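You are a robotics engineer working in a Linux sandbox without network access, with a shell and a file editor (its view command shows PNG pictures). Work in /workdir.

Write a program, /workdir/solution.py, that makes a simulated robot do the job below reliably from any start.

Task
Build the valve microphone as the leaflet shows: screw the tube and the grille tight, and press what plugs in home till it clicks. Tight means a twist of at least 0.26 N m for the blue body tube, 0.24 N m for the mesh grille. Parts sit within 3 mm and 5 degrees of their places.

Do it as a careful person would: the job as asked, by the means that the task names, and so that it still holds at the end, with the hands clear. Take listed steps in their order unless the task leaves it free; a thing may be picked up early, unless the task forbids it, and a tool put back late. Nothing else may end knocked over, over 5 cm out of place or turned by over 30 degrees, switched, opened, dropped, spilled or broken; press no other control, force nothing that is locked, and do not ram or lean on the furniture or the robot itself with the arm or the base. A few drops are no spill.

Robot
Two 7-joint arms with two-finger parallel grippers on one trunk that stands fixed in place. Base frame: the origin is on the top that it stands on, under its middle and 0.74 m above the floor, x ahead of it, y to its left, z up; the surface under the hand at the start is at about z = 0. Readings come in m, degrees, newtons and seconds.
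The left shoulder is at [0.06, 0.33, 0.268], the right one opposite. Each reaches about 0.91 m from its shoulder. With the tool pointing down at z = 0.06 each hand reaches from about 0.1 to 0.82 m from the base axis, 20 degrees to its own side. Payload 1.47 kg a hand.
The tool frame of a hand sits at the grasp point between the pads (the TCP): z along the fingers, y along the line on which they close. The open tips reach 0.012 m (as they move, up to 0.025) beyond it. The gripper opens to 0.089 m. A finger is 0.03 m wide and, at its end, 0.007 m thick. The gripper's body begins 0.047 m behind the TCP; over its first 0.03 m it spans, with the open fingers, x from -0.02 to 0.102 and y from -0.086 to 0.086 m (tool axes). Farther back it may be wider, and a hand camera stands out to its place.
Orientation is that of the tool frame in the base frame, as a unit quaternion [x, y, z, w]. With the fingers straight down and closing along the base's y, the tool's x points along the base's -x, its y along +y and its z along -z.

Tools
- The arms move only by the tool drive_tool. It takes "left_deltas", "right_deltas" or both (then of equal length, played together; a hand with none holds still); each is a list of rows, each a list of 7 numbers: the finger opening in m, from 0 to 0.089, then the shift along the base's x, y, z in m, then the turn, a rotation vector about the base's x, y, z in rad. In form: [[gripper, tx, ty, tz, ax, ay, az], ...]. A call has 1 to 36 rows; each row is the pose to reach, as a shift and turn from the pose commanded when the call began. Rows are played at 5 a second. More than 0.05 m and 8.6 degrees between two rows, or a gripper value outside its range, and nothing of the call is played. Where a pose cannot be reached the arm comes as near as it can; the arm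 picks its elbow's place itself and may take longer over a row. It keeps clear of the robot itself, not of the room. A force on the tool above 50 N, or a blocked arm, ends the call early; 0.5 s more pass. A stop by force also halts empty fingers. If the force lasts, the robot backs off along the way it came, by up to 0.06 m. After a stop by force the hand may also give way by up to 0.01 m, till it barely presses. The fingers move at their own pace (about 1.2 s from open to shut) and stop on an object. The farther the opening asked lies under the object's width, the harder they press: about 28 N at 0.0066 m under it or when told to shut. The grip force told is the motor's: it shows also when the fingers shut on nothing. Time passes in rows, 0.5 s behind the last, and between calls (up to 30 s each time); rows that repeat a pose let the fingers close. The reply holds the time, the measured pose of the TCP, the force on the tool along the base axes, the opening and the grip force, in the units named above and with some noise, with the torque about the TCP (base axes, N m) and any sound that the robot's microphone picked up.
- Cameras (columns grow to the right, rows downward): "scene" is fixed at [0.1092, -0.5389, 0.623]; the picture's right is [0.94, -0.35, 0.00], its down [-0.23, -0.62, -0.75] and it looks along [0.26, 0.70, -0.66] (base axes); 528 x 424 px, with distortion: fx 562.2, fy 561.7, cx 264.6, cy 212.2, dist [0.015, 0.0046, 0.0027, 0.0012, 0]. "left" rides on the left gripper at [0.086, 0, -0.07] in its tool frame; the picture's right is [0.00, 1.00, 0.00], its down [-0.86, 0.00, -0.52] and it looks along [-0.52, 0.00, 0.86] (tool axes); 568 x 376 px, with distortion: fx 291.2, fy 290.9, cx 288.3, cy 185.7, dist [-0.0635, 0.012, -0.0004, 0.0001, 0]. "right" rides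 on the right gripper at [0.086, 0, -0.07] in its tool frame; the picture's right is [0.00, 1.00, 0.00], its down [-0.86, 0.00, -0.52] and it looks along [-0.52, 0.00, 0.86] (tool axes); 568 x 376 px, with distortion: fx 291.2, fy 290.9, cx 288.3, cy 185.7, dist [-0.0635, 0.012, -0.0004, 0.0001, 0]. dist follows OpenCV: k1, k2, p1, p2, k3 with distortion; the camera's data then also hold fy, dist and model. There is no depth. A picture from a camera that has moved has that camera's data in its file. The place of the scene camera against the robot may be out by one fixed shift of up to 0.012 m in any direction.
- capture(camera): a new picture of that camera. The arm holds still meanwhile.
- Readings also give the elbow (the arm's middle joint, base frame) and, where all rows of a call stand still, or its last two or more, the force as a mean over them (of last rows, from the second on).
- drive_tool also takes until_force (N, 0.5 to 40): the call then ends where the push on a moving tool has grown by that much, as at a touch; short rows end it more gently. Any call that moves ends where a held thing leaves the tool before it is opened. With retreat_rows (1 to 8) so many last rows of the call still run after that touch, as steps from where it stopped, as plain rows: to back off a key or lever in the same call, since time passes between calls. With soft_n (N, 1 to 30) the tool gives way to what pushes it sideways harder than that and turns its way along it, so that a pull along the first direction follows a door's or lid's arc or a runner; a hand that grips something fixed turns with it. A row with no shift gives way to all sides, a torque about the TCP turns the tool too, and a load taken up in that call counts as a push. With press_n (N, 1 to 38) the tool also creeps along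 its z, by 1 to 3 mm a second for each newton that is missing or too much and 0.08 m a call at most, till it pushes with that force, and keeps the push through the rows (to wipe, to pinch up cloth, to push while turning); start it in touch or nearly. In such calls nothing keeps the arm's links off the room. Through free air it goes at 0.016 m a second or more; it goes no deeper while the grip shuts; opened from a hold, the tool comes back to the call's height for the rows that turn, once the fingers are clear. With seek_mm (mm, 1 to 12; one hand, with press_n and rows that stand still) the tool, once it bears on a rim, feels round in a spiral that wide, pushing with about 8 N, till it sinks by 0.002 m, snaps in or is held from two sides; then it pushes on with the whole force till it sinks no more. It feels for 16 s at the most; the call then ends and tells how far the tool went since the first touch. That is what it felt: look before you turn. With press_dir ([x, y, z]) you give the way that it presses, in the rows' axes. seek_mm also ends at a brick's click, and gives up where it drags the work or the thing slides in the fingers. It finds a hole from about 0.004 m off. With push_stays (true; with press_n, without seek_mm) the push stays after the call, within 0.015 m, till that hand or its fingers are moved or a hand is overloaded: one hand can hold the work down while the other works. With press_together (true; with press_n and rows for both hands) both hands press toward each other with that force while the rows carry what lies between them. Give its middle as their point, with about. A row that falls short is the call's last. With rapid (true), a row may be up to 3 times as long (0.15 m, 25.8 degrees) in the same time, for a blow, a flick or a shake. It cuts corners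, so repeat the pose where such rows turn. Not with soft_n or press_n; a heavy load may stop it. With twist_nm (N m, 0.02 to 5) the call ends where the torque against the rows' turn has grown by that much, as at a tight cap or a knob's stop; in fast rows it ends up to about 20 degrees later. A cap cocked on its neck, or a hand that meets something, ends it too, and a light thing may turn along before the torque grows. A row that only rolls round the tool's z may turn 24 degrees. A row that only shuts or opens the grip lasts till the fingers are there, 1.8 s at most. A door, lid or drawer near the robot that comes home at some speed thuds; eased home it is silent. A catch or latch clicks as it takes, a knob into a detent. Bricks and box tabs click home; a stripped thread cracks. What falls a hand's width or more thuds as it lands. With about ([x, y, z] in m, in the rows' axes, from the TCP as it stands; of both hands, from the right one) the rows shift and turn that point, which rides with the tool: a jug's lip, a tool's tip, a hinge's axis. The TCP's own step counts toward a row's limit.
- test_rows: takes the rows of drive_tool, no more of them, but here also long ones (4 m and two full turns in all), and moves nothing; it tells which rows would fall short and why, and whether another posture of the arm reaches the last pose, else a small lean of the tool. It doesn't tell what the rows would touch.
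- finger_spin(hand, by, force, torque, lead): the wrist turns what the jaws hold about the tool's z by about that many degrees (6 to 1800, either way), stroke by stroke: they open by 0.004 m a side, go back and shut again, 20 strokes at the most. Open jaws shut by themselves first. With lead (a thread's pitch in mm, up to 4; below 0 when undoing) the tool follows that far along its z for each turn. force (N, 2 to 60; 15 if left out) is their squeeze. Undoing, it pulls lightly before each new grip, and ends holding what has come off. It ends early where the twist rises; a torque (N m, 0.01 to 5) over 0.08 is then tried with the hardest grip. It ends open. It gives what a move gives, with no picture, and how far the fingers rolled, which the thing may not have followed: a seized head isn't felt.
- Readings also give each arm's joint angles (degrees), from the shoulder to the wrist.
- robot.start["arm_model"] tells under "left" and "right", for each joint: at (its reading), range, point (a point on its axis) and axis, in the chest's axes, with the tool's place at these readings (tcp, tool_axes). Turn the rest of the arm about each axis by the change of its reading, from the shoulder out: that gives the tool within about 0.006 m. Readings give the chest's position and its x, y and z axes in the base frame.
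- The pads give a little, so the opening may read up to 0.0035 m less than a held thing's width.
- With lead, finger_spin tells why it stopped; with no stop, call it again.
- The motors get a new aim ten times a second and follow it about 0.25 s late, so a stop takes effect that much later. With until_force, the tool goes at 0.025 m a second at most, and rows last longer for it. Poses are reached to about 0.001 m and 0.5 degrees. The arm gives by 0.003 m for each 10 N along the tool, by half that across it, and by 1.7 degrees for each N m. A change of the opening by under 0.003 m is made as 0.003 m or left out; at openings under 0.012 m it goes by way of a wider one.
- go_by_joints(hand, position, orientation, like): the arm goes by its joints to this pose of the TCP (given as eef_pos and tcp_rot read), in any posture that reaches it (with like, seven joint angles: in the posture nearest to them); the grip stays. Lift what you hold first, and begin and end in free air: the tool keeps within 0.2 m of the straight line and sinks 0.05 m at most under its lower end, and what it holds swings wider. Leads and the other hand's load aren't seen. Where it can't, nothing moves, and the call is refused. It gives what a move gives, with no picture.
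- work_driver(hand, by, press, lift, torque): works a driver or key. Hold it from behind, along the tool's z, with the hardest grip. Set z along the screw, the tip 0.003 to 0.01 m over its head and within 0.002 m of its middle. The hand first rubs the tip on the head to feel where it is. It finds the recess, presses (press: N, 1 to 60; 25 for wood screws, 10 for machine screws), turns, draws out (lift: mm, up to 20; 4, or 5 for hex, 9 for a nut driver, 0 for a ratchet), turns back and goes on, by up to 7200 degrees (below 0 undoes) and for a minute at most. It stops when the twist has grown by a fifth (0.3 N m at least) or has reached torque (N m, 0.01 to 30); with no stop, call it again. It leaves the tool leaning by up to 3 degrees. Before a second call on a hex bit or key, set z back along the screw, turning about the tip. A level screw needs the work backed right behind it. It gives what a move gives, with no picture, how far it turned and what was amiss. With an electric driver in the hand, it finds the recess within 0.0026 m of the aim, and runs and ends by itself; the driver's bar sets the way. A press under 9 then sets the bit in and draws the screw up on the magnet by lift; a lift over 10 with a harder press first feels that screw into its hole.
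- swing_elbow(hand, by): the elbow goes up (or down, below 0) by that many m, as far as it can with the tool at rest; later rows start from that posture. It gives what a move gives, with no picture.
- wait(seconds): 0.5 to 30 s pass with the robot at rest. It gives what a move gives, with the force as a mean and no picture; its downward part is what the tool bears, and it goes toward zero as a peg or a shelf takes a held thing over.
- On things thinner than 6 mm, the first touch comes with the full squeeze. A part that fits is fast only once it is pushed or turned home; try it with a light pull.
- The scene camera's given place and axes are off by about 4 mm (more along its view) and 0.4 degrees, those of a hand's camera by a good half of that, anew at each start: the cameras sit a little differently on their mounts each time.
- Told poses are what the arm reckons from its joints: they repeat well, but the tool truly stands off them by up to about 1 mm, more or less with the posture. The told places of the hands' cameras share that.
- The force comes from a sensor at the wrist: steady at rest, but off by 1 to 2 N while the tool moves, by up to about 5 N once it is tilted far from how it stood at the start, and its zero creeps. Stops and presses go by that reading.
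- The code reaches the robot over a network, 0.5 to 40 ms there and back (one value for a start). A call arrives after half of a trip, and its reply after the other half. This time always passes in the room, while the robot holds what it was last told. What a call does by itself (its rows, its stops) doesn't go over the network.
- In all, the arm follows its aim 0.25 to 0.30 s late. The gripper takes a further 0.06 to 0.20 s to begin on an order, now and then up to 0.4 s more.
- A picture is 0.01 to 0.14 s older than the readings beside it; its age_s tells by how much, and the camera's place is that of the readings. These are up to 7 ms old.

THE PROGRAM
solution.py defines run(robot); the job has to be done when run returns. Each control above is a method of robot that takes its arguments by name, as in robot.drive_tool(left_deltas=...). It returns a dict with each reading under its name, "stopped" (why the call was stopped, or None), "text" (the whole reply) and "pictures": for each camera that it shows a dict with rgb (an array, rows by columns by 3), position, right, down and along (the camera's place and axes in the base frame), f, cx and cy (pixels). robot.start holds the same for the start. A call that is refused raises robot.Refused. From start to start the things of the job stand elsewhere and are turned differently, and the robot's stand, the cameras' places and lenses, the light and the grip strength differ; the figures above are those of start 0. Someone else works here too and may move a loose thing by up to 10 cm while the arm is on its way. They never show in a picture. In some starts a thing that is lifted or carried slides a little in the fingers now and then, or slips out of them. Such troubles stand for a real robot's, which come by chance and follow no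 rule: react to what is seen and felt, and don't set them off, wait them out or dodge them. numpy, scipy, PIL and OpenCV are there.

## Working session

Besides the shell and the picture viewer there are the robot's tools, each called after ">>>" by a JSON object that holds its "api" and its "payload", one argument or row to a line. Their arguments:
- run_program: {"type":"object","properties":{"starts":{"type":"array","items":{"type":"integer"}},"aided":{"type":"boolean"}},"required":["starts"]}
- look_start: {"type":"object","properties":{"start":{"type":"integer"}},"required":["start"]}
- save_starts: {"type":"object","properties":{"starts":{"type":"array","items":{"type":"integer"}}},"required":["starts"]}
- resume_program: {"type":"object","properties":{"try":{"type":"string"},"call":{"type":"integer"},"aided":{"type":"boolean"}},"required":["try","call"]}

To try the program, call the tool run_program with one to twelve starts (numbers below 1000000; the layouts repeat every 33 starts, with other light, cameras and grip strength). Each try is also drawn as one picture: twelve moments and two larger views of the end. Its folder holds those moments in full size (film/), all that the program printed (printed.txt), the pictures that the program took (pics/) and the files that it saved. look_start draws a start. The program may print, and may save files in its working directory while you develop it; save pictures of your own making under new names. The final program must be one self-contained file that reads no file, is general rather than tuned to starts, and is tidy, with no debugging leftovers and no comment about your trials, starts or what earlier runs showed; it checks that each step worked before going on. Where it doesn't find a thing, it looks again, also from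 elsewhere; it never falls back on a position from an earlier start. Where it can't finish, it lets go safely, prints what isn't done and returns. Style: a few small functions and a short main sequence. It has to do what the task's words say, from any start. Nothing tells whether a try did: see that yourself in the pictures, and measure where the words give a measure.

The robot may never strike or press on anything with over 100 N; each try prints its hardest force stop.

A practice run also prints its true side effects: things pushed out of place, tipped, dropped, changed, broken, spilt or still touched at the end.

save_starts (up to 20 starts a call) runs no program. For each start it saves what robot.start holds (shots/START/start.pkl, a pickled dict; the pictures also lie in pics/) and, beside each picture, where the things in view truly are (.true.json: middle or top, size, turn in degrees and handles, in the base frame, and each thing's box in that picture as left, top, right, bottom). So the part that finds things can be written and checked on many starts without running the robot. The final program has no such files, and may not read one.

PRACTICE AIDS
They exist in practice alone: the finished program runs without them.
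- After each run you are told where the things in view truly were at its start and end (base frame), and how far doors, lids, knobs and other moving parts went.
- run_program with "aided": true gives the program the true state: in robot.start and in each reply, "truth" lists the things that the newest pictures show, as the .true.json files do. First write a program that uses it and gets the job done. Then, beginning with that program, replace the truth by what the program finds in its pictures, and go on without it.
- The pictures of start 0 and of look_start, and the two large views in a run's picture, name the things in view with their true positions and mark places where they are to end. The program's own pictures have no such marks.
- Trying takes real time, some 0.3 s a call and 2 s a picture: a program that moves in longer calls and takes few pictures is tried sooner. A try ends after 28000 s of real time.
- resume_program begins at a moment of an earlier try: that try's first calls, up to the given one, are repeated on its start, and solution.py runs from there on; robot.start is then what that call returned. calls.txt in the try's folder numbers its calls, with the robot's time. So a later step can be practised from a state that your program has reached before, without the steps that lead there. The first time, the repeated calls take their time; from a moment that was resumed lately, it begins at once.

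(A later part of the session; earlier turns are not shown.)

```bash
cd /workdir; cat src/60_bench.py src/70_taking.py
```

```text
# ---------------------------------------------------------------- the work place

MAST = [bar("black", 220, 60, 0, 150), bar("black", 240, 60, 0, 900, at=(-80, 0))]
UNSEEN = [bar("black", 400, 500, 0, 480, at=(-260, y)) for y in (-700, 700)] + [bar("black", 3000, 3000, 0, 900, (1400, 1840))]
PARKED = np.radians([-55, 0, 0, 100, 0, 80, 0])


class Clutter:
    """Room kept over all that isn't bare table: the farther in from the table's visible wood, the higher."""

    CORNER, CELL = np.array([0.0, -0.9]), 0.01

    def __init__(self, views=(), shapes=()):
        cells = np.moveaxis(np.mgrid[:80, :180, :1], 0, -1)[:, :, 0] * self.CELL + np.r_[self.CORNER, 0]
        free = (cells[..., 0] < 0.17) | (not views)
        for view in views:
            column, row = np.moveaxis(np.clip(view.project(cells) + 0.5, 0, view.size - 1).astype(int), -1, 0)
            wood = (np.abs(cv2.blur(view.colours, (5, 5)) - WOOD) < [0.12, 0.15, 1.0]).all(2)
            free |= (wood & ~view.blind)[row, column] & (norm(cells - view.pose[:3, 3] * [1, 1, 0], axis=2) < 0.3)
        if shapes:
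            free |= Solid(shapes).distance(cells + [0, 0, 0.01]) < 0.02
        free = cv2.morphologyEx(np.uint8(free), cv2.MORPH_CLOSE, np.ones((5, 5)))
        free = cv2.morphologyEx(free, cv2.MORPH_OPEN, np.ones((5, 5)))
        self.depth = (cv2.distanceTransform(1 - free, cv2.DIST_L2, 5) - cv2.distanceTransform(free, cv2.DIST_L2, 5)) * self.CELL

    def distance(self, points):
        i, j = np.moveaxis(np.clip((points[..., :2] - self.CORNER) / self.CELL + 0.5, 0, [79, 179]).astype(int), -1, 0)
        depth = self.depth[i, j]
        return np.maximum(np.maximum(-depth, 0.55 * (points[..., 2] - 0.06 - 1.5 * depth)), points[..., 2] - 0.27)


class Bench:
    """The two hands and all that is known of the table."""

    def __init__(self, robot):
        self.hands = left, right = Hand(robot, "left"), Hand(robot, "right")
        left.other, right.other = right, left
        self.places, self.fitted, self.clutter = {}, {}, Clutter()

    def poses(self):
        return self.places | {name: self.places["base"] @ T for name, T in self.fitted.items()}

    def next_part(self):
        return next((name for name in SEATS if name not in self.fitted), None)

    def built(self):
        """The shapes of the base and of all that is fitted to it, in the base's own frame."""
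        return SHAPES["base"] + shapes_of(self.fitted)

    def shapes(self, but=()):
        return shapes_of(self.poses(), but)

    def room(self, hand, points, but=(), more=()):
        """How far each point of this hand or its arm is from the table, the things on it and the robot, as far as 0.1 m."""
        own, other = (h.arm.points[0, :2] / MM for h in (hand, hand.other))
        robot = [rod("white", 130, 0, 330, at=own), rod("white", 130, 0, 330, at=other), rod("white", 260, 170, 360, at=other)]
        low, high = points.reshape(-1, 3).min(0), points.reshape(-1, 3).max(0)
        near = [s for s in self.shapes(but) + robot + MAST + UNSEEN + list(more)
                if norm(s.pose[:3, 3] - np.clip(s.pose[:3, 3], low, high)) < norm(s.half) + 0.09]
        return np.minimum(np.minimum(points[..., 2].clip(max=0.1), self.clutter.distance(points)), Solid(near).distance(points))

    def effort(self, hand, poses, opening, backs=(0,), but=(), more=(), way=None, spare=0.0):
        """A cost for each pose of the tool, reached from so far back along it: for lack of room and for a strained arm."""
        joints, cost = hand.arm.solve(poses)
        cost += crowding(self.room(hand, hand.arm.balls(joints), but, more) - 0.048, 0.035)
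        ways = np.stack([backed(poses, back, way) for back in backs], axis=1)
        if backs[-1]:
            cost = np.maximum(cost, 0.7 * hand.arm.solve(ways[:, -1], joints)[1])
        millimetres = np.rint(np.broadcast_to(opening, len(poses)) / MM).astype(int)
        for size in np.unique(millimetres):
            chosen = (millimetres == size) & (cost < NEVER)
            if chosen.any():
                points, margin = cloud(size)
                cost[chosen] += crowding(self.room(hand, apply(ways[chosen], points) + [0, 0, 0.0025], but, more), margin + spare)
        return cost

    def travel(self, hand, target, back=0.0, way=None):
        """Brings the tool through free air to so far behind the target, in the posture that suits the target."""
        goal = backed(target, back, way)
        near, strain = hand.arm.solve(np.array([goal, target]), hand.joints)
        short = np.abs(near[0] - hand.joints).max() < 0.6 and norm((goal - hand.pose)[:3, 3]) < 0.1
        if strain.max() < 4 and short and self._clearance(hand, np.linspace(hand.joints, near[0], 8)).min() > 0.001:
            hand.move(goal, rest=0)
        else:
            self.swing(hand, hand.arm.solve(goal[None], hand.arm.solve(target[None])[0])[0][0])
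        if norm(step_between(hand.pose, goal) * [1, 1, 1, 0.1, 0.1, 0.1]) > 0.008:
            raise Trouble(f"the {hand.side} arm did not get where it should")

    def swing(self, hand, joints):
        """Takes the arm to this posture by the way that has most room, and by another where the robot refuses that."""
        shunned = []
        while len(shunned) < 6:
            refused = next((stop for stop in self._route(hand, joints, shunned) if not hand.swing(stop)), None)
            if refused is None:
                return
            shunned.append(refused)
        raise Trouble(f"the {hand.side} arm found no way")

    def _route(self, hand, joints, shunned):
        """The postures along a short and roomy way, from a random search that begins with ways which rise, cross and sink."""
        ends = np.array([hand.joints, joints])
        raised = np.tile(hand.arm.chain(ends)[0], (7, 1, 1, 1))
        raised[..., 2, 3] = np.maximum(raised[..., 2, 3], np.c_[[0, 0.12, 0.17, 0.22, 0.27, 0.32, 0.38]])
        corners = hand.arm.solve(raised.reshape(-1, 4, 4), np.tile(ends, (7, 1)))[0].reshape(7, 2, 7)
        young = np.stack([corners[:, 0] * 0 + ends[0], corners[:, 0], corners.mean(1), corners[:, 1], corners[:, 1] * 0 + ends[1]], axis=1)
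        routes, costs = np.zeros((0, 5, 7)), np.zeros(0)
        for width in (0.35, 0.3, 0.2, 0.15, 0.1, 0):
            length, risk = self._weigh(hand, young, shunned)
            routes, costs = np.r_[routes, young], np.r_[costs, length + risk]
            if risk[(length + risk).argmin()] < 0.15 and (length + risk).min() == costs.min():
                break
            young = np.repeat(routes[np.argsort(costs)[:4]], 6, axis=0)
            noise = RANDOM.normal(size=(24, 3, 7)) * (RANDOM.random((24, 3, 1)) < 0.6) * (RANDOM.random((24, 1, 7)) < 0.5)
            young[:, 1:-1] = np.clip(young[:, 1:-1] + width * noise * [1, 0.6, 0, 0.8, 1, 1.5, 2], *hand.arm.limits * 0.97)
        route = routes[costs.argmin()]
        note("route", *[x[0] for x in self._weigh(hand, route[None], shunned)], len(costs))
        steps = np.abs(np.diff(route, axis=0)) / ([0.7] * 6 + [1.6])
        return [stop for a, b, step in zip(route, route[1:], steps.max(1)) if step > 0.02
                for stop in np.linspace(a, b, int(step) + 2)[1:]]

    def _weigh(self, hand, routes, shunned):
        """For each route its length, and a cost for the stretches that pass close to something."""
        path = np.linspace(routes[:, :-1], routes[:, 1:], 15, axis=2).reshape(len(routes), 4, 15, 7)
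        marks, middles = path[:, :, ::2], path[:, :, 1::2]
        tool = hand.arm.chain(marks.reshape(-1, 7))[0][:, :3, 3].reshape(len(routes), 4, 8, 3)
        lengths = norm(np.diff(tool, axis=2), axis=3) + 0.06 * norm(np.diff(marks, axis=2), axis=3)
        room = self._clearance(hand, middles.reshape(-1, 7)).reshape(lengths.shape)
        danger = 10 * np.maximum(1 - room / 0.04, 0) ** 2 + 30 * np.maximum(1 - room / 0.006, 0)
        for posture in shunned:
            danger += 100 * np.exp(-np.square((middles - posture)[..., :6] / 0.25).sum(3))
        return lengths.sum((1, 2)), (danger * lengths).sum((1, 2))

    def _clearance(self, hand, path):
        """For each posture, the room that the arm, its gripper and its load have."""
        points, more = cloud(round(hand.opening / MM))[0][::5], hand.other.body()
        if hand.load:
            points = np.r_[points, apply(hand.held, surface(hand.load)[0][::25])]
        return np.minimum(self.room(hand, apply(hand.arm.chain(path)[0], points), more=more).min(1),
                          self.room(hand, hand.arm.balls(path), more=more).min(1) - 0.048)

    def park(self, hand):
        if norm((hand.arm.chain(PARKED[None])[0][0] - hand.pose)[:3, 3]) > 0.03:
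            self.swing(hand, PARKED)

    def survey(self, hand):
        """Pictures straight down on this hand's half of the table."""
        views = []
        self.park(hand.other)
        for y in (0.48, 0.29, 0.1):
            self.travel(hand, frame([0.31, hand.sign * y, 0.36], [0, 0, -1], [0, 1, 0]) @ inv(CAMERA))
            views.append(hand.look().without(hand.carried()))
        return views

    def rise(self, hand):
        """Lifts the hand straight up till it and its load are above all that stands near them."""
        own = np.concatenate([skin(s, 0.01) for s in hand.shapes()])
        things = np.concatenate([skin(s, 0.01) for s in self.shapes()] + [own * [1, 1, 0]])
        gap, nearest = KDTree(own[:, :2]).query(things[:, :2], 30, distance_upper_bound=0.02)
        height = (things[:, 2:] - np.r_[own[:, 2], 1][nearest]).max() + 0.015
        return height < 0 or hand.move(shift(z=min(height, 0.16)) @ hand.pose, 0.005, until_force=8)

    def vantage(self, hand, sights, wish, more=(), distances=(0.14, 0.18, 0.23), slopes=(25, 40, 55)):
        """Brings the camera to where it sees these points, from the direction that wish(directions) costs least."""
        middle, more = sights.mean(0), hand.other.body() + list(more)
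        cameras = np.array([shift(*middle) @ turn("z", bearing) @ turn("x", -90 - slope) @ shift(z=-distance) @ turn("z", roll) @ turn("x", aim)
                            for bearing, slope, distance, roll, aim in product(range(0, 360, 20), slopes, distances, (0, 90, 180, 270), (0, -18))])
        poses, rays = cameras @ inv(CAMERA), middle - cameras[:, :3, 3]
        screen = Solid([s for s in self.shapes() + more if s.paint != "glass"])

        def further(k):
            hidden = screen.hides(np.tile(sights, (len(k), 1)), np.repeat(cameras[k, :3, 3], len(sights), axis=0))
            return self.effort(hand, poses[k], hand.opening, (0, 0.03), more=more, spare=0.02) + 4 * hidden.reshape(len(k), -1).mean(1)

        best, cost = cheapest(10 * norm(rays, axis=1) + wish(unit(rays)) + 0.6 * poses[:, 2, 2], further)
        if best is None:
            raise Trouble(f"the {hand.side} camera finds no place to look from")
        note("vantage", hand.side, cost, cameras[best, :3, 3] - middle)
        self.travel(hand, poses[best])


def backed(poses, back, way=None):
    """Tool poses drawn back along their own z, or else along the given way."""
    return poses @ shift(z=-back) if way is None else shift(*back * np.asarray(way)) @ poses


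# ---------------------------------------------------------------- taking parts

SURE = 0.33
IN_HAND = (1.5, 0.3, 1.5, 0.5, 4, 0.5)
BETWEEN_ARMS = (1.2, 1.2, 1.2, 0.3, 0.3, 0.3)


def note(*words):
    pass


def checkpoint(label):
    pass


def take_stock(bench):
    """Surveys the table and finds everything that rests on it."""
    views = []
    for hand in bench.hands[::-1]:
        seen = bench.survey(hand)
        if hand.mount is EYE:
            hand.calibrate(seen)
        views += seen
    for name in SHAPES:
        if name not in bench.fitted and name not in [hand.load for hand in bench.hands]:
            hints = [bench.places["base"] @ seat_of(name) @ shift(z=0.002)] if name == bench.next_part() else []
            T, merit = search(name, views, bench.places if name == "base" else bench.poses(), hints=hints)
            if name == "base":
                T, merit = turn_base(T, views, bench.built())
            bench.places[name] = T
            note("found", name, merit, T)
    bench.clutter = Clutter(views, bench.shapes())


def is_round(name):
    return name not in FLAT_GRIPS


def fitting_costs(bench, hand, name):
    """For each kind of grasp, how hard it would be for this hand to set the part in its place."""
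    grasps = list({(g.kind, *np.round(g.pose[:2, 1], 3)): g for g in top_grasps(name)[::-1]}.values())
    poses = bench.places["base"] @ seat_of(name) @ np.array([g.pose for g in grasps])
    cost = bench.effort(hand, poses, np.array([g.width + 0.007 for g in grasps]), (0, 0.02, 0.06), [name], way=UP)
    return {g.kind: min(c for c, h in zip(cost, grasps) if h.kind == g.kind) for g in grasps}


def choose_grasp(bench, name, hands, fitting):
    """The cheapest way to take a resting part: the hand, the grasp and the part's pose as that grasp counts it."""
    T = bench.places[name]
    if "ring" in name and way_of(T) == 2:
        T = T @ shift(z=0.0065) @ turn("x", 180)
    if name in SIDE_GRIPS and way_of(T) == 1:
        T = frame(T[:3, 3], T[:3, 2], UP)
    way = way_of(T) * (name in SIDE_GRIPS)
    grasps = (top_grasps, side_grasps, foot_grasps)[way](name)
    poses, openings = T @ np.array([g.pose for g in grasps]), np.array([g.width + 2 * g.gap for g in grasps])
    cost = np.array([g.cost for g in grasps]) + 2 * (1 + poses[:, 2, 2]) + NEVER * (poses[:, 2, 2] > -0.4)
    choices = []
    for hand in hands:
        turning = 0.3 * norm(steps_to(hand.pose[None], poses)[:, 3:], axis=1) * (len(hands) == 1)
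        onward = min(g.cost + fitting[hand.other][g.kind] for g in top_grasps(name)) if way else [fitting[hand][g.kind] for g in grasps]
        best, least = cheapest(cost + turning + onward, lambda k: bench.effort(hand, poses[k], openings[k], (0, 0.015, 0.04, 0.08), [name]))
        if best is not None:
            choices.append((least + norm(T[:3, 3] - hand.arm.points[0]), hand, grasps[best], T))
    if not choices:
        raise Trouble(f"no hand reaches the {name}")
    note("choices", name, *[(c[1].side, round(c[0], 2), round(c[2].cost, 2), c[2].kind) for c in choices])
    return min(choices, key=lambda choice: choice[0])[1:]


def fetch(bench, name):
    """Gives the hand that holds the part as it is needed for fitting."""
    fitting = {hand: fitting_costs(bench, hand, name) for hand in bench.hands}
    note("fitting", *[(h.side, {k: round(float(v), 1) for k, v in f.items()}) for h, f in fitting.items()])
    hand = next((hand for hand in bench.hands if hand.load), None) or pick(bench, name, fitting)
    return hand_over(bench, hand, fitting[hand.other]) if name in SIDE_GRIPS and hand.held[2, 2] > -0.6 else hand


def look_for(bench, hand, name, approach):
    """Finds a part near where it was, from above and aside of the way that the hand will come. Gives the view."""
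    middle = apply(bench.places[name], middle_of(SHAPES[name])[None])
    bench.park(hand.other)
    bench.vantage(hand, middle + 0.015 * UP, lambda ways: 4 * np.abs(ways @ approach - 0.8), distances=(0.2, 0.24), slopes=(50, 65, 80))
    view = hand.look()
    T, merit = search(name, [view], bench.poses(), middle[:, :2] + [[-0.12], [0.12]])
    note("looked for", name, merit, T)
    if merit < SURE:
        raise Trouble(f"the {name} is not where it was")
    bench.places[name] = T
    return view


def close_in(bench, name, fitting):
    """Brings a hand close over a part, looking at it on the way. Gives what choose_grasp gives, or None if the part was moved."""
    hand, grasp, T = choose_grasp(bench, name, bench.hands, fitting)
    views = [look_for(bench, hand, name, (T @ grasp.pose @ CAMERA)[:3, 2])]
    hand, grasp, T = choose_grasp(bench, name, bench.hands, fitting)
    bench.park(hand.other)
    for back in (0.08, 0.03):
        bench.travel(hand, T @ grasp.pose, back)
        hand.set_grip(grasp.width + 2 * grasp.gap)
        views.append(hand.look())
        T, merit = settle(name, bench.places[name], views[-1:], bench.poses())
        if merit < SURE:
            note("moved", name, merit, T)
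            hand.move(hand.pose @ shift(z=back - 0.1))
            return None
        if norm((T - bench.places[name]) @ np.r_[middle_of(SHAPES[name]), 1]) > 0.006:
            views, bench.places[name] = views[-1:], T
        bench.places[name], both = settle(name, bench.places[name], views, bench.poses())
        note("seen", name, merit, both, len(views), bench.places[name], T)
        hand, grasp, T = choose_grasp(bench, name, [hand], fitting)
    return hand, grasp, T


def pick(bench, name, fitting):
    """Takes a part from where it rests, and gives the hand that holds it."""
    choice = close_in(bench, name, fitting) or close_in(bench, name, fitting)
    if not choice:
        raise Trouble(f"the {name} is not where it was")
    hand, grasp, T = choice
    bench.travel(hand, T @ grasp.pose, 0.02)
    hand.set_grip(grasp.width + 2 * grasp.gap)
    hand.reach(T @ grasp.pose, grasp)
    hand.grasp(name, inv(hand.pose) @ T, grasp.width)
    del bench.places[name]
    hand.move(shift(z=0.03) @ hand.pose if way_of(T) == 0 else hand.pose @ shift(z=-0.03), 0.005, until_force=15)
    bench.rise(hand)
    feel_load(hand, [hand.look()])
    return hand


def feel_load(hand, views):
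    """Finds how the part sits between the fingers."""
    T, found = refit(placed(SHAPES[hand.load], hand.held), hand.pose, views, IN_HAND, hand.shapes()[:8])
    note("in hand", hand.load, found, T @ hand.held, hand.pose @ hand.held)
    hand.held = inv(hand.pose) @ T @ hand.held
    return found


def hand_over(bench, giver, fitting):
    """Passes a part to the other hand, which takes it by its top end, and gives that hand."""
    taker, name = giver.other, giver.load
    part = giver.held = frame(giver.held[:3, 3], giver.held[:3, 2], UP if abs(giver.held[2, 2]) < 0.8 else EYE[0, :3])
    solid, grasps = Solid(gripper(giver.opening)), top_grasps(name)

    def closeness(grasp):
        points, margin = cloud(round((grasp.width + 2 * grasp.gap) / MM))
        room = solid.distance(apply(part @ grasp.pose, points))
        return crowding(room[None] + 0.001, margin)[0] + 1 - (part @ grasp.pose)[2, 0]

    grasp = grasps[cheapest(np.array([g.cost + fitting[g.kind] - 1 for g in grasps]), lambda k: [closeness(grasps[i]) for i in k])[0]]
    between = part @ grasp.pose
    pair = frame(between[:3, 3], UP - between[:3, 2], UP + between[:3, 2] + 0.01 * between[:3, 0])
    spots = np.array([shift(x, y, z) @ turn("z", bearing) @ frame([0, 0, 0], [0, -giver.sign, 0], -UP) @ turn("z", lean) @ inv(pair)
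                      for x, y, z, bearing, lean in product((0.26, 0.32, 0.38), np.arange(-0.16, 0.25, 0.08), (0.09, 0.13, 0.17, 0.22),
                                                            (-30, 0, 30), (0, -30, 30))])

    def efforts(k):
        return (bench.effort(giver, spots[k], giver.opening, (0, 0.03, 0.06), spare=0.025)
                + bench.effort(taker, spots[k] @ between, grasp.width + 2 * grasp.gap, (0, 0.03, 0.06, 0.1), spare=0.025)
                + crowding(bench.room(giver, apply(spots[k] @ part, surface(name)[0][::20])), 0.04))

    best, cost = cheapest(12 * spots[:, 2, 3] + 3 * np.abs(spots[:, 1, 3]), efforts)
    note("hand over", name, closeness(grasp), grasp.kind, cost, spots[best][:3, 3])
    bench.travel(giver, spots[best])
    taker.set_grip(grasp.width + 2 * grasp.gap)
    own, views = giver.look(), []
    feel_load(giver, [own])
    for back in (0.08, 0.025):
        bench.travel(taker, giver.pose @ giver.held @ grasp.pose, back)
        views.append(taker.look())
    T = sight_load(giver, own, views)
    bench.travel(taker, T @ grasp.pose, 0.015)
    taker.reach(T @ grasp.pose, grasp)
    taker.grasp(name, inv(taker.pose) @ T, grasp.width)
    giver.release(0.006)
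    giver.move(giver.pose @ shift(z=-0.06), 0.015)
    feel_load(taker, [taker.look()])
    bench.park(giver)
    return taker


def sight_load(holder, own, views):
    """Where the other arm has to expect the held part, from the holder's view and from the other arm's."""
    shapes, tips = placed(SHAPES[holder.load], holder.held), fingers(holder.opening)
    pivot = shift(*middle_of(shapes))

    def part(x):
        return nudge(pivot, x[:6]) @ inv(pivot)

    def tool(x):
        return nudge(holder.pose, x[6:])

    near = placed(tips, holder.pose)
    targets = [(own, shapes, lambda x: inv(own.pose) @ holder.pose @ part(x), own.fingers)]
    for v in views:
        targets.append((v, shapes, lambda x, v=v: inv(v.pose) @ tool(x) @ part(x), v.fingers + near))
        targets.append((v, tips[:2], lambda x, v=v: inv(v.pose) @ tool(x), v.fingers + near[2:] + placed(shapes, holder.pose)))
    x, found = align(targets, spans(IN_HAND, BETWEEN_ARMS))
    note("sight load", found, x[:3] / MM, np.degrees(x[3:6]), x[6:9] / MM)
    return tool(x) @ part(x) @ holder.held
```

```bash
cd /workdir; cat src/80_fitting.py src/90_main.py tail.py e5.py e7.py lg.py
```

```text
# ---------------------------------------------------------------- fitting parts

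# Where each part's lower end comes to sit on the base, and the height at which it meets what takes it, in mm.
SEATS = {
    "transformer": (-11.3, -7.6, 77.5, 84), "capacitor": (-9.85, 9.1, 77.5, 84), "valve": (12.65, 0, 77.5, 84),
    "circuit board": (0, 0, 77.6, 84), "rubber ring": (0, 0, 62, 77.6), "tube": (0, 0, 68, 77.6),
    "brass ring": (0, 0, 148, 164), "capsule": (0, 0, 166, 173.6), "grille": (0, 0, 154, 164),
    "post": (56.6, 0, 12, 35.3), "pop screen": (56.6, 0, 117, 137),
}


def seat_of(name):
    return shift(*np.array(SEATS[name][:3]) * MM)


def choose_seat(bench, hand):
    """The held part's place on the base, rolled so that the hand has most room there."""
    name = hand.load
    seats = np.array([seat_of(name) @ turn("z", roll) for roll in (ROUND if is_round(name) else (0, 180))])
    poses = bench.places["base"] @ seats @ inv(hand.held)
    cost = bench.effort(hand, poses, hand.opening + 0.007, (0, 0.01, 0.03, 0.06), way=UP, spare=0.004)
    note("seat", name, np.sort(cost)[:3])
    if cost.min() >= NEVER:
        raise Trouble(f"the {hand.side} hand can't bring the {name} to its place")
    return seats[cost.argmin()]


def tool_at(bench, hand, seat, height):
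    """The tool's pose that holds the part so high over its seat."""
    return shift(z=height) @ bench.places["base"] @ seat @ inv(hand.held)


def height_over(bench, hand, seat):
    return (hand.pose @ hand.held - bench.places["base"] @ seat)[2, 3]


def depth_of(name):
    """How far a part goes down after it meets what takes it."""
    return (SEATS[name][3] - SEATS[name][2]) * MM


def relate(bench, hand):
    """Looks with both cameras and corrects how the part sits in the hand and where the base stands for that hand."""
    own, watch = hand.look(), hand.other.look()
    feel_load(hand, [own, watch])
    built, load = bench.built(), placed(SHAPES[hand.load], hand.held)
    base, _ = refit(built, bench.places["base"], [own, watch], (2, 2, 1, 0, 0, 1.5), hand.shapes()[:8] + hand.carried())
    pivot, head = shift(*middle_of(load)), shift(z=0.08)

    def part(x):
        return hand.pose @ nudge(pivot, x[:6]) @ inv(pivot)

    def stand(x):
        return base @ nudge(head, x[6:12]) @ inv(head)

    targets = []
    for view in (own, watch):
        def camera(x, view=view):
            return inv(nudge(view.pose, x[12:] * (view is watch)))
        screen = view.fingers + hand.shapes()[:8] * (view is watch)
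        targets += [(view, load, lambda x, camera=camera: camera(x) @ part(x), screen + placed(built, base)),
                    (view, built, lambda x, camera=camera: camera(x) @ stand(x), screen + hand.carried())]
    x, found = align(targets, spans(IN_HAND, (1.5, 1.5, 1, 0.2, 0.2, 1.5), BETWEEN_ARMS), (6, 3, 2, 2))
    note("relate", hand.load, found, x[:3] / MM, np.degrees(x[3:6]), (stand(x) - bench.places["base"])[:3, 3] / MM, np.degrees(x[9:12]), x[12:15] / MM, part(x) @ hand.held)
    if found[::2].max() < 0.25 or found[1::2].max() < 0.25:
        raise Trouble(f"the {hand.load} or the base doesn't show where it should")
    hand.held, bench.places["base"] = inv(hand.pose) @ part(x) @ hand.held, stand(x)


def present(bench, hand):
    """Holds the part true just over its place, with the other hand watching from the side. Gives its seat."""
    name, seat = hand.load, choose_seat(bench, hand)
    bench.park(hand.other)
    low = depth_of(name) + 0.006
    tops = [(s.pose[2, 3] + norm(s.half * s.pose[2, :3], 1)) for s in bench.built() if norm(s.pose[:2, 3] - seat[:2, 3]) < 0.03]
    high = max(max(tops) - seat[2, 3] + 0.012, low + 0.006)
    bench.travel(hand, tool_at(bench, hand, seat, low), high - low, UP)
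    sights = (bench.places["base"] @ seat)[:3, 3] + np.c_[[low - 0.004, low + 0.003, low + 0.01, high]] * UP
    bench.vantage(hand.other, sights, lambda ways: 3 * np.abs(ways @ hand.pose[:3, 0]) - ways[:, 2],
                  placed(hand.body(), shift(z=-high)))
    relate(bench, hand)
    hand.move(tool_at(bench, hand, seat, high), 0.005)
    if not hand.move(tool_at(bench, hand, seat, low), 0.003, until_force=4):
        raise Trouble(f"something is in the way of the {name}")
    relate(bench, hand)
    hand.move_exactly(tool_at(bench, hand, seat, low - 0.003))
    return seat


def enter(bench, hand, seat):
    """Lowers the part into or over what takes it, feeling round for the way in if it comes to stand on the rim."""
    name = hand.load
    hand.tare()
    hand.move(tool_at(bench, hand, seat, -0.002), 0.001, rest=0, until_force=3)
    note("entered", name, height_over(bench, hand, seat) / MM, hand.pose @ hand.held)
    if not hand.clicked and height_over(bench, hand, seat) > depth_of(name) - 0.0025:
        hand.play(np.zeros((10, 6)), press_n=6, seek_mm=4, press_dir=[0, 0, -1])
        note("sought", name, height_over(bench, hand, seat) / MM, hand.pose @ hand.held)
    hand.call("wait", seconds=0.5)
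    hand.ease(2)
    if height_over(bench, hand, seat) > depth_of(name) - 0.001:
        raise Trouble(f"the {name} did not go in")


def press_home(bench, hand, seat):
    """Pushes a plug in, harder and harder, till it clicks."""
    for _ in range(25):
        if not hand.clicked and hand.push() < 32 and height_over(bench, hand, seat) > -0.005:
            hand.bear(hand.push() + 5)
    note("pressed", hand.load, hand.push(), height_over(bench, hand, seat) / MM, hand.pose @ hand.held)
    hand.ease()
    if not hand.clicked:
        raise Trouble(f"the {hand.load} did not click home")
    hand.release(0.0035)


def lay_down(bench, hand, seat):
    """Slides a ring down to its shoulder."""
    for _ in range(15):
        if hand.push() < 5 and height_over(bench, hand, seat) > -0.002:
            hand.bear(hand.push() + 4)
    note("laid", hand.load, hand.push(), height_over(bench, hand, seat) / MM, hand.pose @ hand.held)
    hand.ease()
    if height_over(bench, hand, seat) > 0.004:
        raise Trouble(f"the {hand.load} did not go down")
    hand.release(0.004)


def screw_tight(bench, hand, seat):
    """Takes a new hold of a part that stands on its thread, along its axis, and screws it tight."""
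    name = hand.load
    hand.release(0.005)
    axis = bench.places["base"] @ shift(z=(inv(bench.places["base"]) @ hand.pose)[2, 3])
    hand.move_exactly(frame(axis[:3, 3], -axis[:3, 2], hand.pose[:3, 0]))
    bench.fitted[name] = seat
    bench.park(hand.other)
    checkpoint("to screw")
    for k in range(8):
        reply = hand.call("finger_spin", hand=hand.side, by=180, force=25, torque=0.32, lead=2)
        hand.grip = hand.opening
        hand.look()
        note("spun", name, bench.poses()[name]); note("base", bench.places["base"])
        if reply["stopped"]:
            break


# ---------------------------------------------------------------- the job

ATTEMPTS = 6


def put_down(bench, hand):
    """Sets what the hand holds down on a free spot of the table, and lets go of it."""
    low = min([hand.pose[2, 3] - 0.03] + [skin(s, 0.005)[:, 2].min() for s in hand.carried()])
    spots = np.array([shift(x - hand.pose[0, 3], y - hand.pose[1, 3], 0.01 - low) @ hand.pose
                      for x, y in product(np.arange(0.18, 0.42, 0.03), np.arange(-0.45, 0.5, 0.03))])
    room = Solid(shapes_of(bench.poses(), FLAT[:2])).distance(spots[:, :3, 3] * [1, 1, 0] + 0.02 * UP)
    best, _ = cheapest(crowding(room[:, None], 0.1), lambda k: bench.effort(hand, spots[k], hand.opening, (0.01, 0.05), way=UP))
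    if best is not None:
        bench.travel(hand, spots[best], 0.05, UP)
    hand.move(shift(z=-hand.pose[2, 3]) @ hand.pose, 0.003, until_force=3)
    hand.release(0.008)
    bench.rise(hand)


def draw_back(bench, keep):
    """Takes both hands clear after something went amiss. A part stays in the hand only if it is to be kept."""
    for hand in sorted(bench.hands, key=lambda hand: bool(hand.load)):
        if not hand.load and hand.other.load and norm((hand.pose - hand.other.pose)[:3, 3]) < 0.1:
            hand.release(0.006)
            hand.move(hand.pose @ shift(z=-0.06), 0.005, until_force=8)
        elif not hand.load and hand.pose[2, 3] < 0.06:
            hand.release(0.004)
        bench.rise(hand)
    for hand in bench.hands:
        if hand.load and not keep or not hand.load and hand.grip == SHUT and hand.opening > 0.001:
            bench.park(hand.other)
            put_down(bench, hand)


def fit_part(bench, name):
    hand = fetch(bench, name)
    checkpoint("held")
    seat = present(bench, hand)
    checkpoint("presented")
    enter(bench, hand, seat)
    (screw_tight if name in THREADED else lay_down if "ring" in name else press_home)(bench, hand, seat)
    bench.fitted[name] = seat
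    bench.rise(hand)
    hand.other.look()
    note("DONE", name, bench.poses()[name])


def persist(bench, name):
    """Fits a part; after each mishap it draws back, surveys the table anew and tries again."""
    for attempt in range(ATTEMPTS):
        try:
            if attempt:
                draw_back(bench, keep=attempt % 2 == 1)
            if attempt or not bench.places:
                take_stock(bench)
            return fit_part(bench, name)
        except Trouble as trouble:
            print(f"{name}: {trouble}")
            note("TROUBLE", trouble)
    raise Trouble(f"gave up on the {name}")


def run(robot):
    bench = Bench(robot)
    try:
        for name in SEATS:
            persist(bench, name)
    except Trouble as trouble:
        print(f"{trouble}; not fitted:", ", ".join(name for name in SEATS if name not in bench.fitted))
        draw_back(bench, keep=False)
    for hand in bench.hands:
        bench.park(hand)


# ================================================================ development only
import pickle, time, os, traceback, json
np.set_printoptions(precision=2, suppress=True, linewidth=200)
TN = {'transformer': 'copper transformer', 'capacitor': 'red capacitor', 'valve': 'glass valve', 'circuit board': 'circuit board', 'rubber ring': 'rubber ring', 'tube': 'blue body tube', 'brass ring': 'brass ring', 'capsule': 'gold capsule', 'grille': 'mesh grille', 'post': 'metal post', 'pop screen': 'pop screen', 'base': 'microphone base', 'beige board': 'beige parts board', 'purple board': 'purple parts board'}


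class Spy:
    def __init__(self, robot, count=0):
        self.robot, self.start, self.Refused, self.count, self.truth, self.time, self.pics = robot, robot.start, robot.Refused, count, {}, 0, 0
        self.log = open('log.txt', 'w')

    def say(self, text):
        self.log.write(text + '\n'); self.log.flush()

    def __getattr__(self, control):
        def call(**a):
            brief = {k: (f'{len(v)}x' + str(np.array(v[-1]) * [1e3, 1e3, 1e3, 1e3, 57.3, 57.3, 57.3]) if 'deltas' in k else np.array(v) if isinstance(v, list) else v) for k, v in a.items() if k not in ('orientation', 'like', 'position')}
            try:
                r = getattr(self.robot, control)(**a)
            except self.robot.Refused as e:
                self.say(f'  #{self.count} REFUSED {control} {brief}: {e}'); raise
            self.count += 1
            for t in r.get('truth', []):
                old, held = self.truth.get(t['name']), [TN[h.load] for h in BENCH.hands if h.load] + [TN.get(BENCH.next_part())] * any(h.load for h in BENCH.hands)
                if old and t['name'] not in held and norm(np.subtract(old['centre'], t['centre'])) > 0.005:
                    self.say(f'MOVED {t["name"]} {np.array(old["centre"]) * 1000} -> {np.array(t["centre"]) * 1000} by #{self.count}')
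                self.truth[t['name']] = t
            if control == 'capture':
                self.say(f'  #{self.count} capture {a["camera"]}'); return r
            if control == 'test_rows':
                return r
            side = a.get('hand') or ('left' if 'left_deltas' in a else 'right')
            self.time = r['time']
            extra = [l for l in r['text'].split('\n') if not l.startswith(('left_', 'right_', 'chest', 'time', 'stops so far')) and 'joints allow' not in l]
            self.say(f'  #{self.count} t={r["time"]:.1f} {control} ' + ' '.join(f'{k}={v}' for k, v in brief.items()) + f' -> p={np.array(r[side + "_eef_pos"]) * 1000} F={np.array(r.get(side + "_mean force", r[side + "_force"]))} M={np.array(r[side + "_torque"])} w={r[side + "_opening"] * 1000:.1f} g={r[side + "_finger_force"]} '
                     + (f'q={np.array(r[side + "_joint angles"]).round(0)} dq={np.abs(np.array(r[side + "_joint angles"]) - a["like"]).max():.0f} ' if control == 'go_by_joints' else '') + ' | '.join(extra))
            return r
        return call


def centre_of(name, T):
    p = surface(name)[0]
    return apply(T, ((p.min(0) + p.max(0)) / 2)[None])[0]


def note(*words):
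    out, name = [], next((w for w in words if isinstance(w, str) and w in SHAPES), None)
    for w in words:
        if isinstance(w, np.ndarray) and w.shape == (4, 4) and name:
            out.append(f'c={(centre_of(name, w) * 1000).round(1)} tilt={np.degrees(np.arccos(np.clip(w[2, 2], -1, 1))):.1f}')
        else:
            out.append(f'{w:.2f}' if isinstance(w, (float, np.floating)) else str(w))
    t = SPY.truth.get(TN.get(name))
    if t and any(isinstance(w, np.ndarray) and w.shape == (4, 4) for w in words):
        out.append(f'TRUE {np.array(t["centre"]) * 1000} tilt={t["tilt"]} yaw={t["yaw"]}')
    SPY.say(' '.join(out))


_look = Hand.look


def look(self):
    view = _look(self)
    pickle.dump(dict(rgb=np.uint8(view.rgb.clip(0, 255)), pose=view.pose, side=self.side, tool=self.pose, opening=self.opening, load=self.load, held=self.held, other=[tuple(s) for s in self.other.shapes()],
                     places=BENCH.poses(), truth=dict(SPY.truth), mount=self.mount, cast=self.cast, focal=view.focal, centre=view.centre, dist=view.dist), open(f'view{SPY.count:04d}.pkl', 'wb'))
    return view


Hand.look = look


def checkpoint(label):
    state = dict(places=BENCH.places, fitted=BENCH.fitted, depth=BENCH.clutter.depth, count=SPY.count, start={k: v for k, v in FIRST.items() if k != 'truth'},
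                 hands=[{k: v for k, v in h.__dict__.items() if k not in ('robot', 'other', 'arm')} for h in BENCH.hands])
    pickle.dump(state, open(f'state{SPY.count}.pkl', 'wb'))
    SPY.say(f'== CHECKPOINT {SPY.count} {label} cpu={time.process_time():.0f}')


def begin(robot, resume=None):
    global SPY, BENCH, FIRST
    SPY = Spy(robot)
    if resume:
        state = pickle.load(open(resume, 'rb'))
        SPY.count, now, SPY.start = state['count'], robot.start, state['start']
    FIRST = SPY.start
    BENCH = Bench(SPY)
    if resume:
        BENCH.places, BENCH.fitted, BENCH.clutter.depth = state['places'], state['fitted'], state['depth']
        for h, d in zip(BENCH.hands, state['hands']):
            h.__dict__.update(d)
    return BENCH


def run(robot):
    bench = begin(robot, RESUME)
    for name in SKIP:
        SEATS.pop(name)
    try:
        for name in SEATS:
            if name not in bench.fitted:
                checkpoint(name)
                persist(bench, name)
        for hand in bench.hands:
            bench.park(hand)
        print('finished', SPY.count, 'calls', round(time.process_time()), 's cpu')
    except Exception:
        print(traceback.format_exc()[-700:])


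RESUME = None
SKIP = ['transformer', 'capacitor', 'valve']


def run(robot):
    bench = begin(robot, None)
    for name in list(SEATS)[:4]:
        SEATS.pop(name)
    take_stock(bench)
    name = 'rubber ring'
    fitting = {hand: fitting_costs(bench, hand, name) for hand in bench.hands}
    hand, grasp, T = close_in(bench, name, fitting)
    note('grasp', grasp.kind, grasp.cost)
    bench.travel(hand, T @ grasp.pose, 0.02)
    hand.set_grip(grasp.width + 2 * grasp.gap)
    hand.reach(T @ grasp.pose, grasp)
    checkpoint('at ring')
    hand.look()
    for w in (0.053, 0.0495, 0.046, 0.042, 0.036):
        hand.set_grip(w)
        hand.call('wait', seconds=1)
        hand.look()
        hand.move(shift(z=0.012) @ hand.pose, 0.004)
        hand.call('wait', seconds=1)
        hand.look()
        note('ring', name, T)
        hand.move(shift(z=-0.012) @ hand.pose, 0.004)
        hand.set_grip(0.063)
import sys,re,glob
run=sys.argv[1]; width=int(sys.argv[2]) if len(sys.argv)>2 else 200
start=sys.argv[3] if len(sys.argv)>3 else '.'; most=int(sys.argv[4]) if len(sys.argv)>4 else 40
skip=sys.argv[5] if len(sys.argv)>5 else 'found|route|choices|fitting|vantage|seat |== CH'
on=False;n=0
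for l in open(glob.glob(f'/workdir/runs/{run}*/log.txt')[0]):
    l=re.sub(r'stops so far: \d+, the hardest at \d+ N( \| )?','',l).rstrip()
    on=on or re.search(start,l)
    if not on or re.match(skip,l): continue
    if l.startswith('  #') and (' capture ' in l or re.search(r'(g=[\d.]+|dq=\d+)$',l)): continue
    l=re.sub(r'_deltas=\d+x\[0. 0. 0. 0. 0. 0. 0.\]|press_dir=\[ 0  0 -1\] |drive_tool |; the commanded pose is now the measured one| M=\[[^]]*\]| t=[\d.]+','',l)
    l=re.sub(r'\s+',' ',l).replace('[ ','[').replace('. ',' ').replace('.]',']').replace('the force on the tool changed by as much as was asked','FORCE')
    print(l[:width]); n+=1
    if n>=most: break
```

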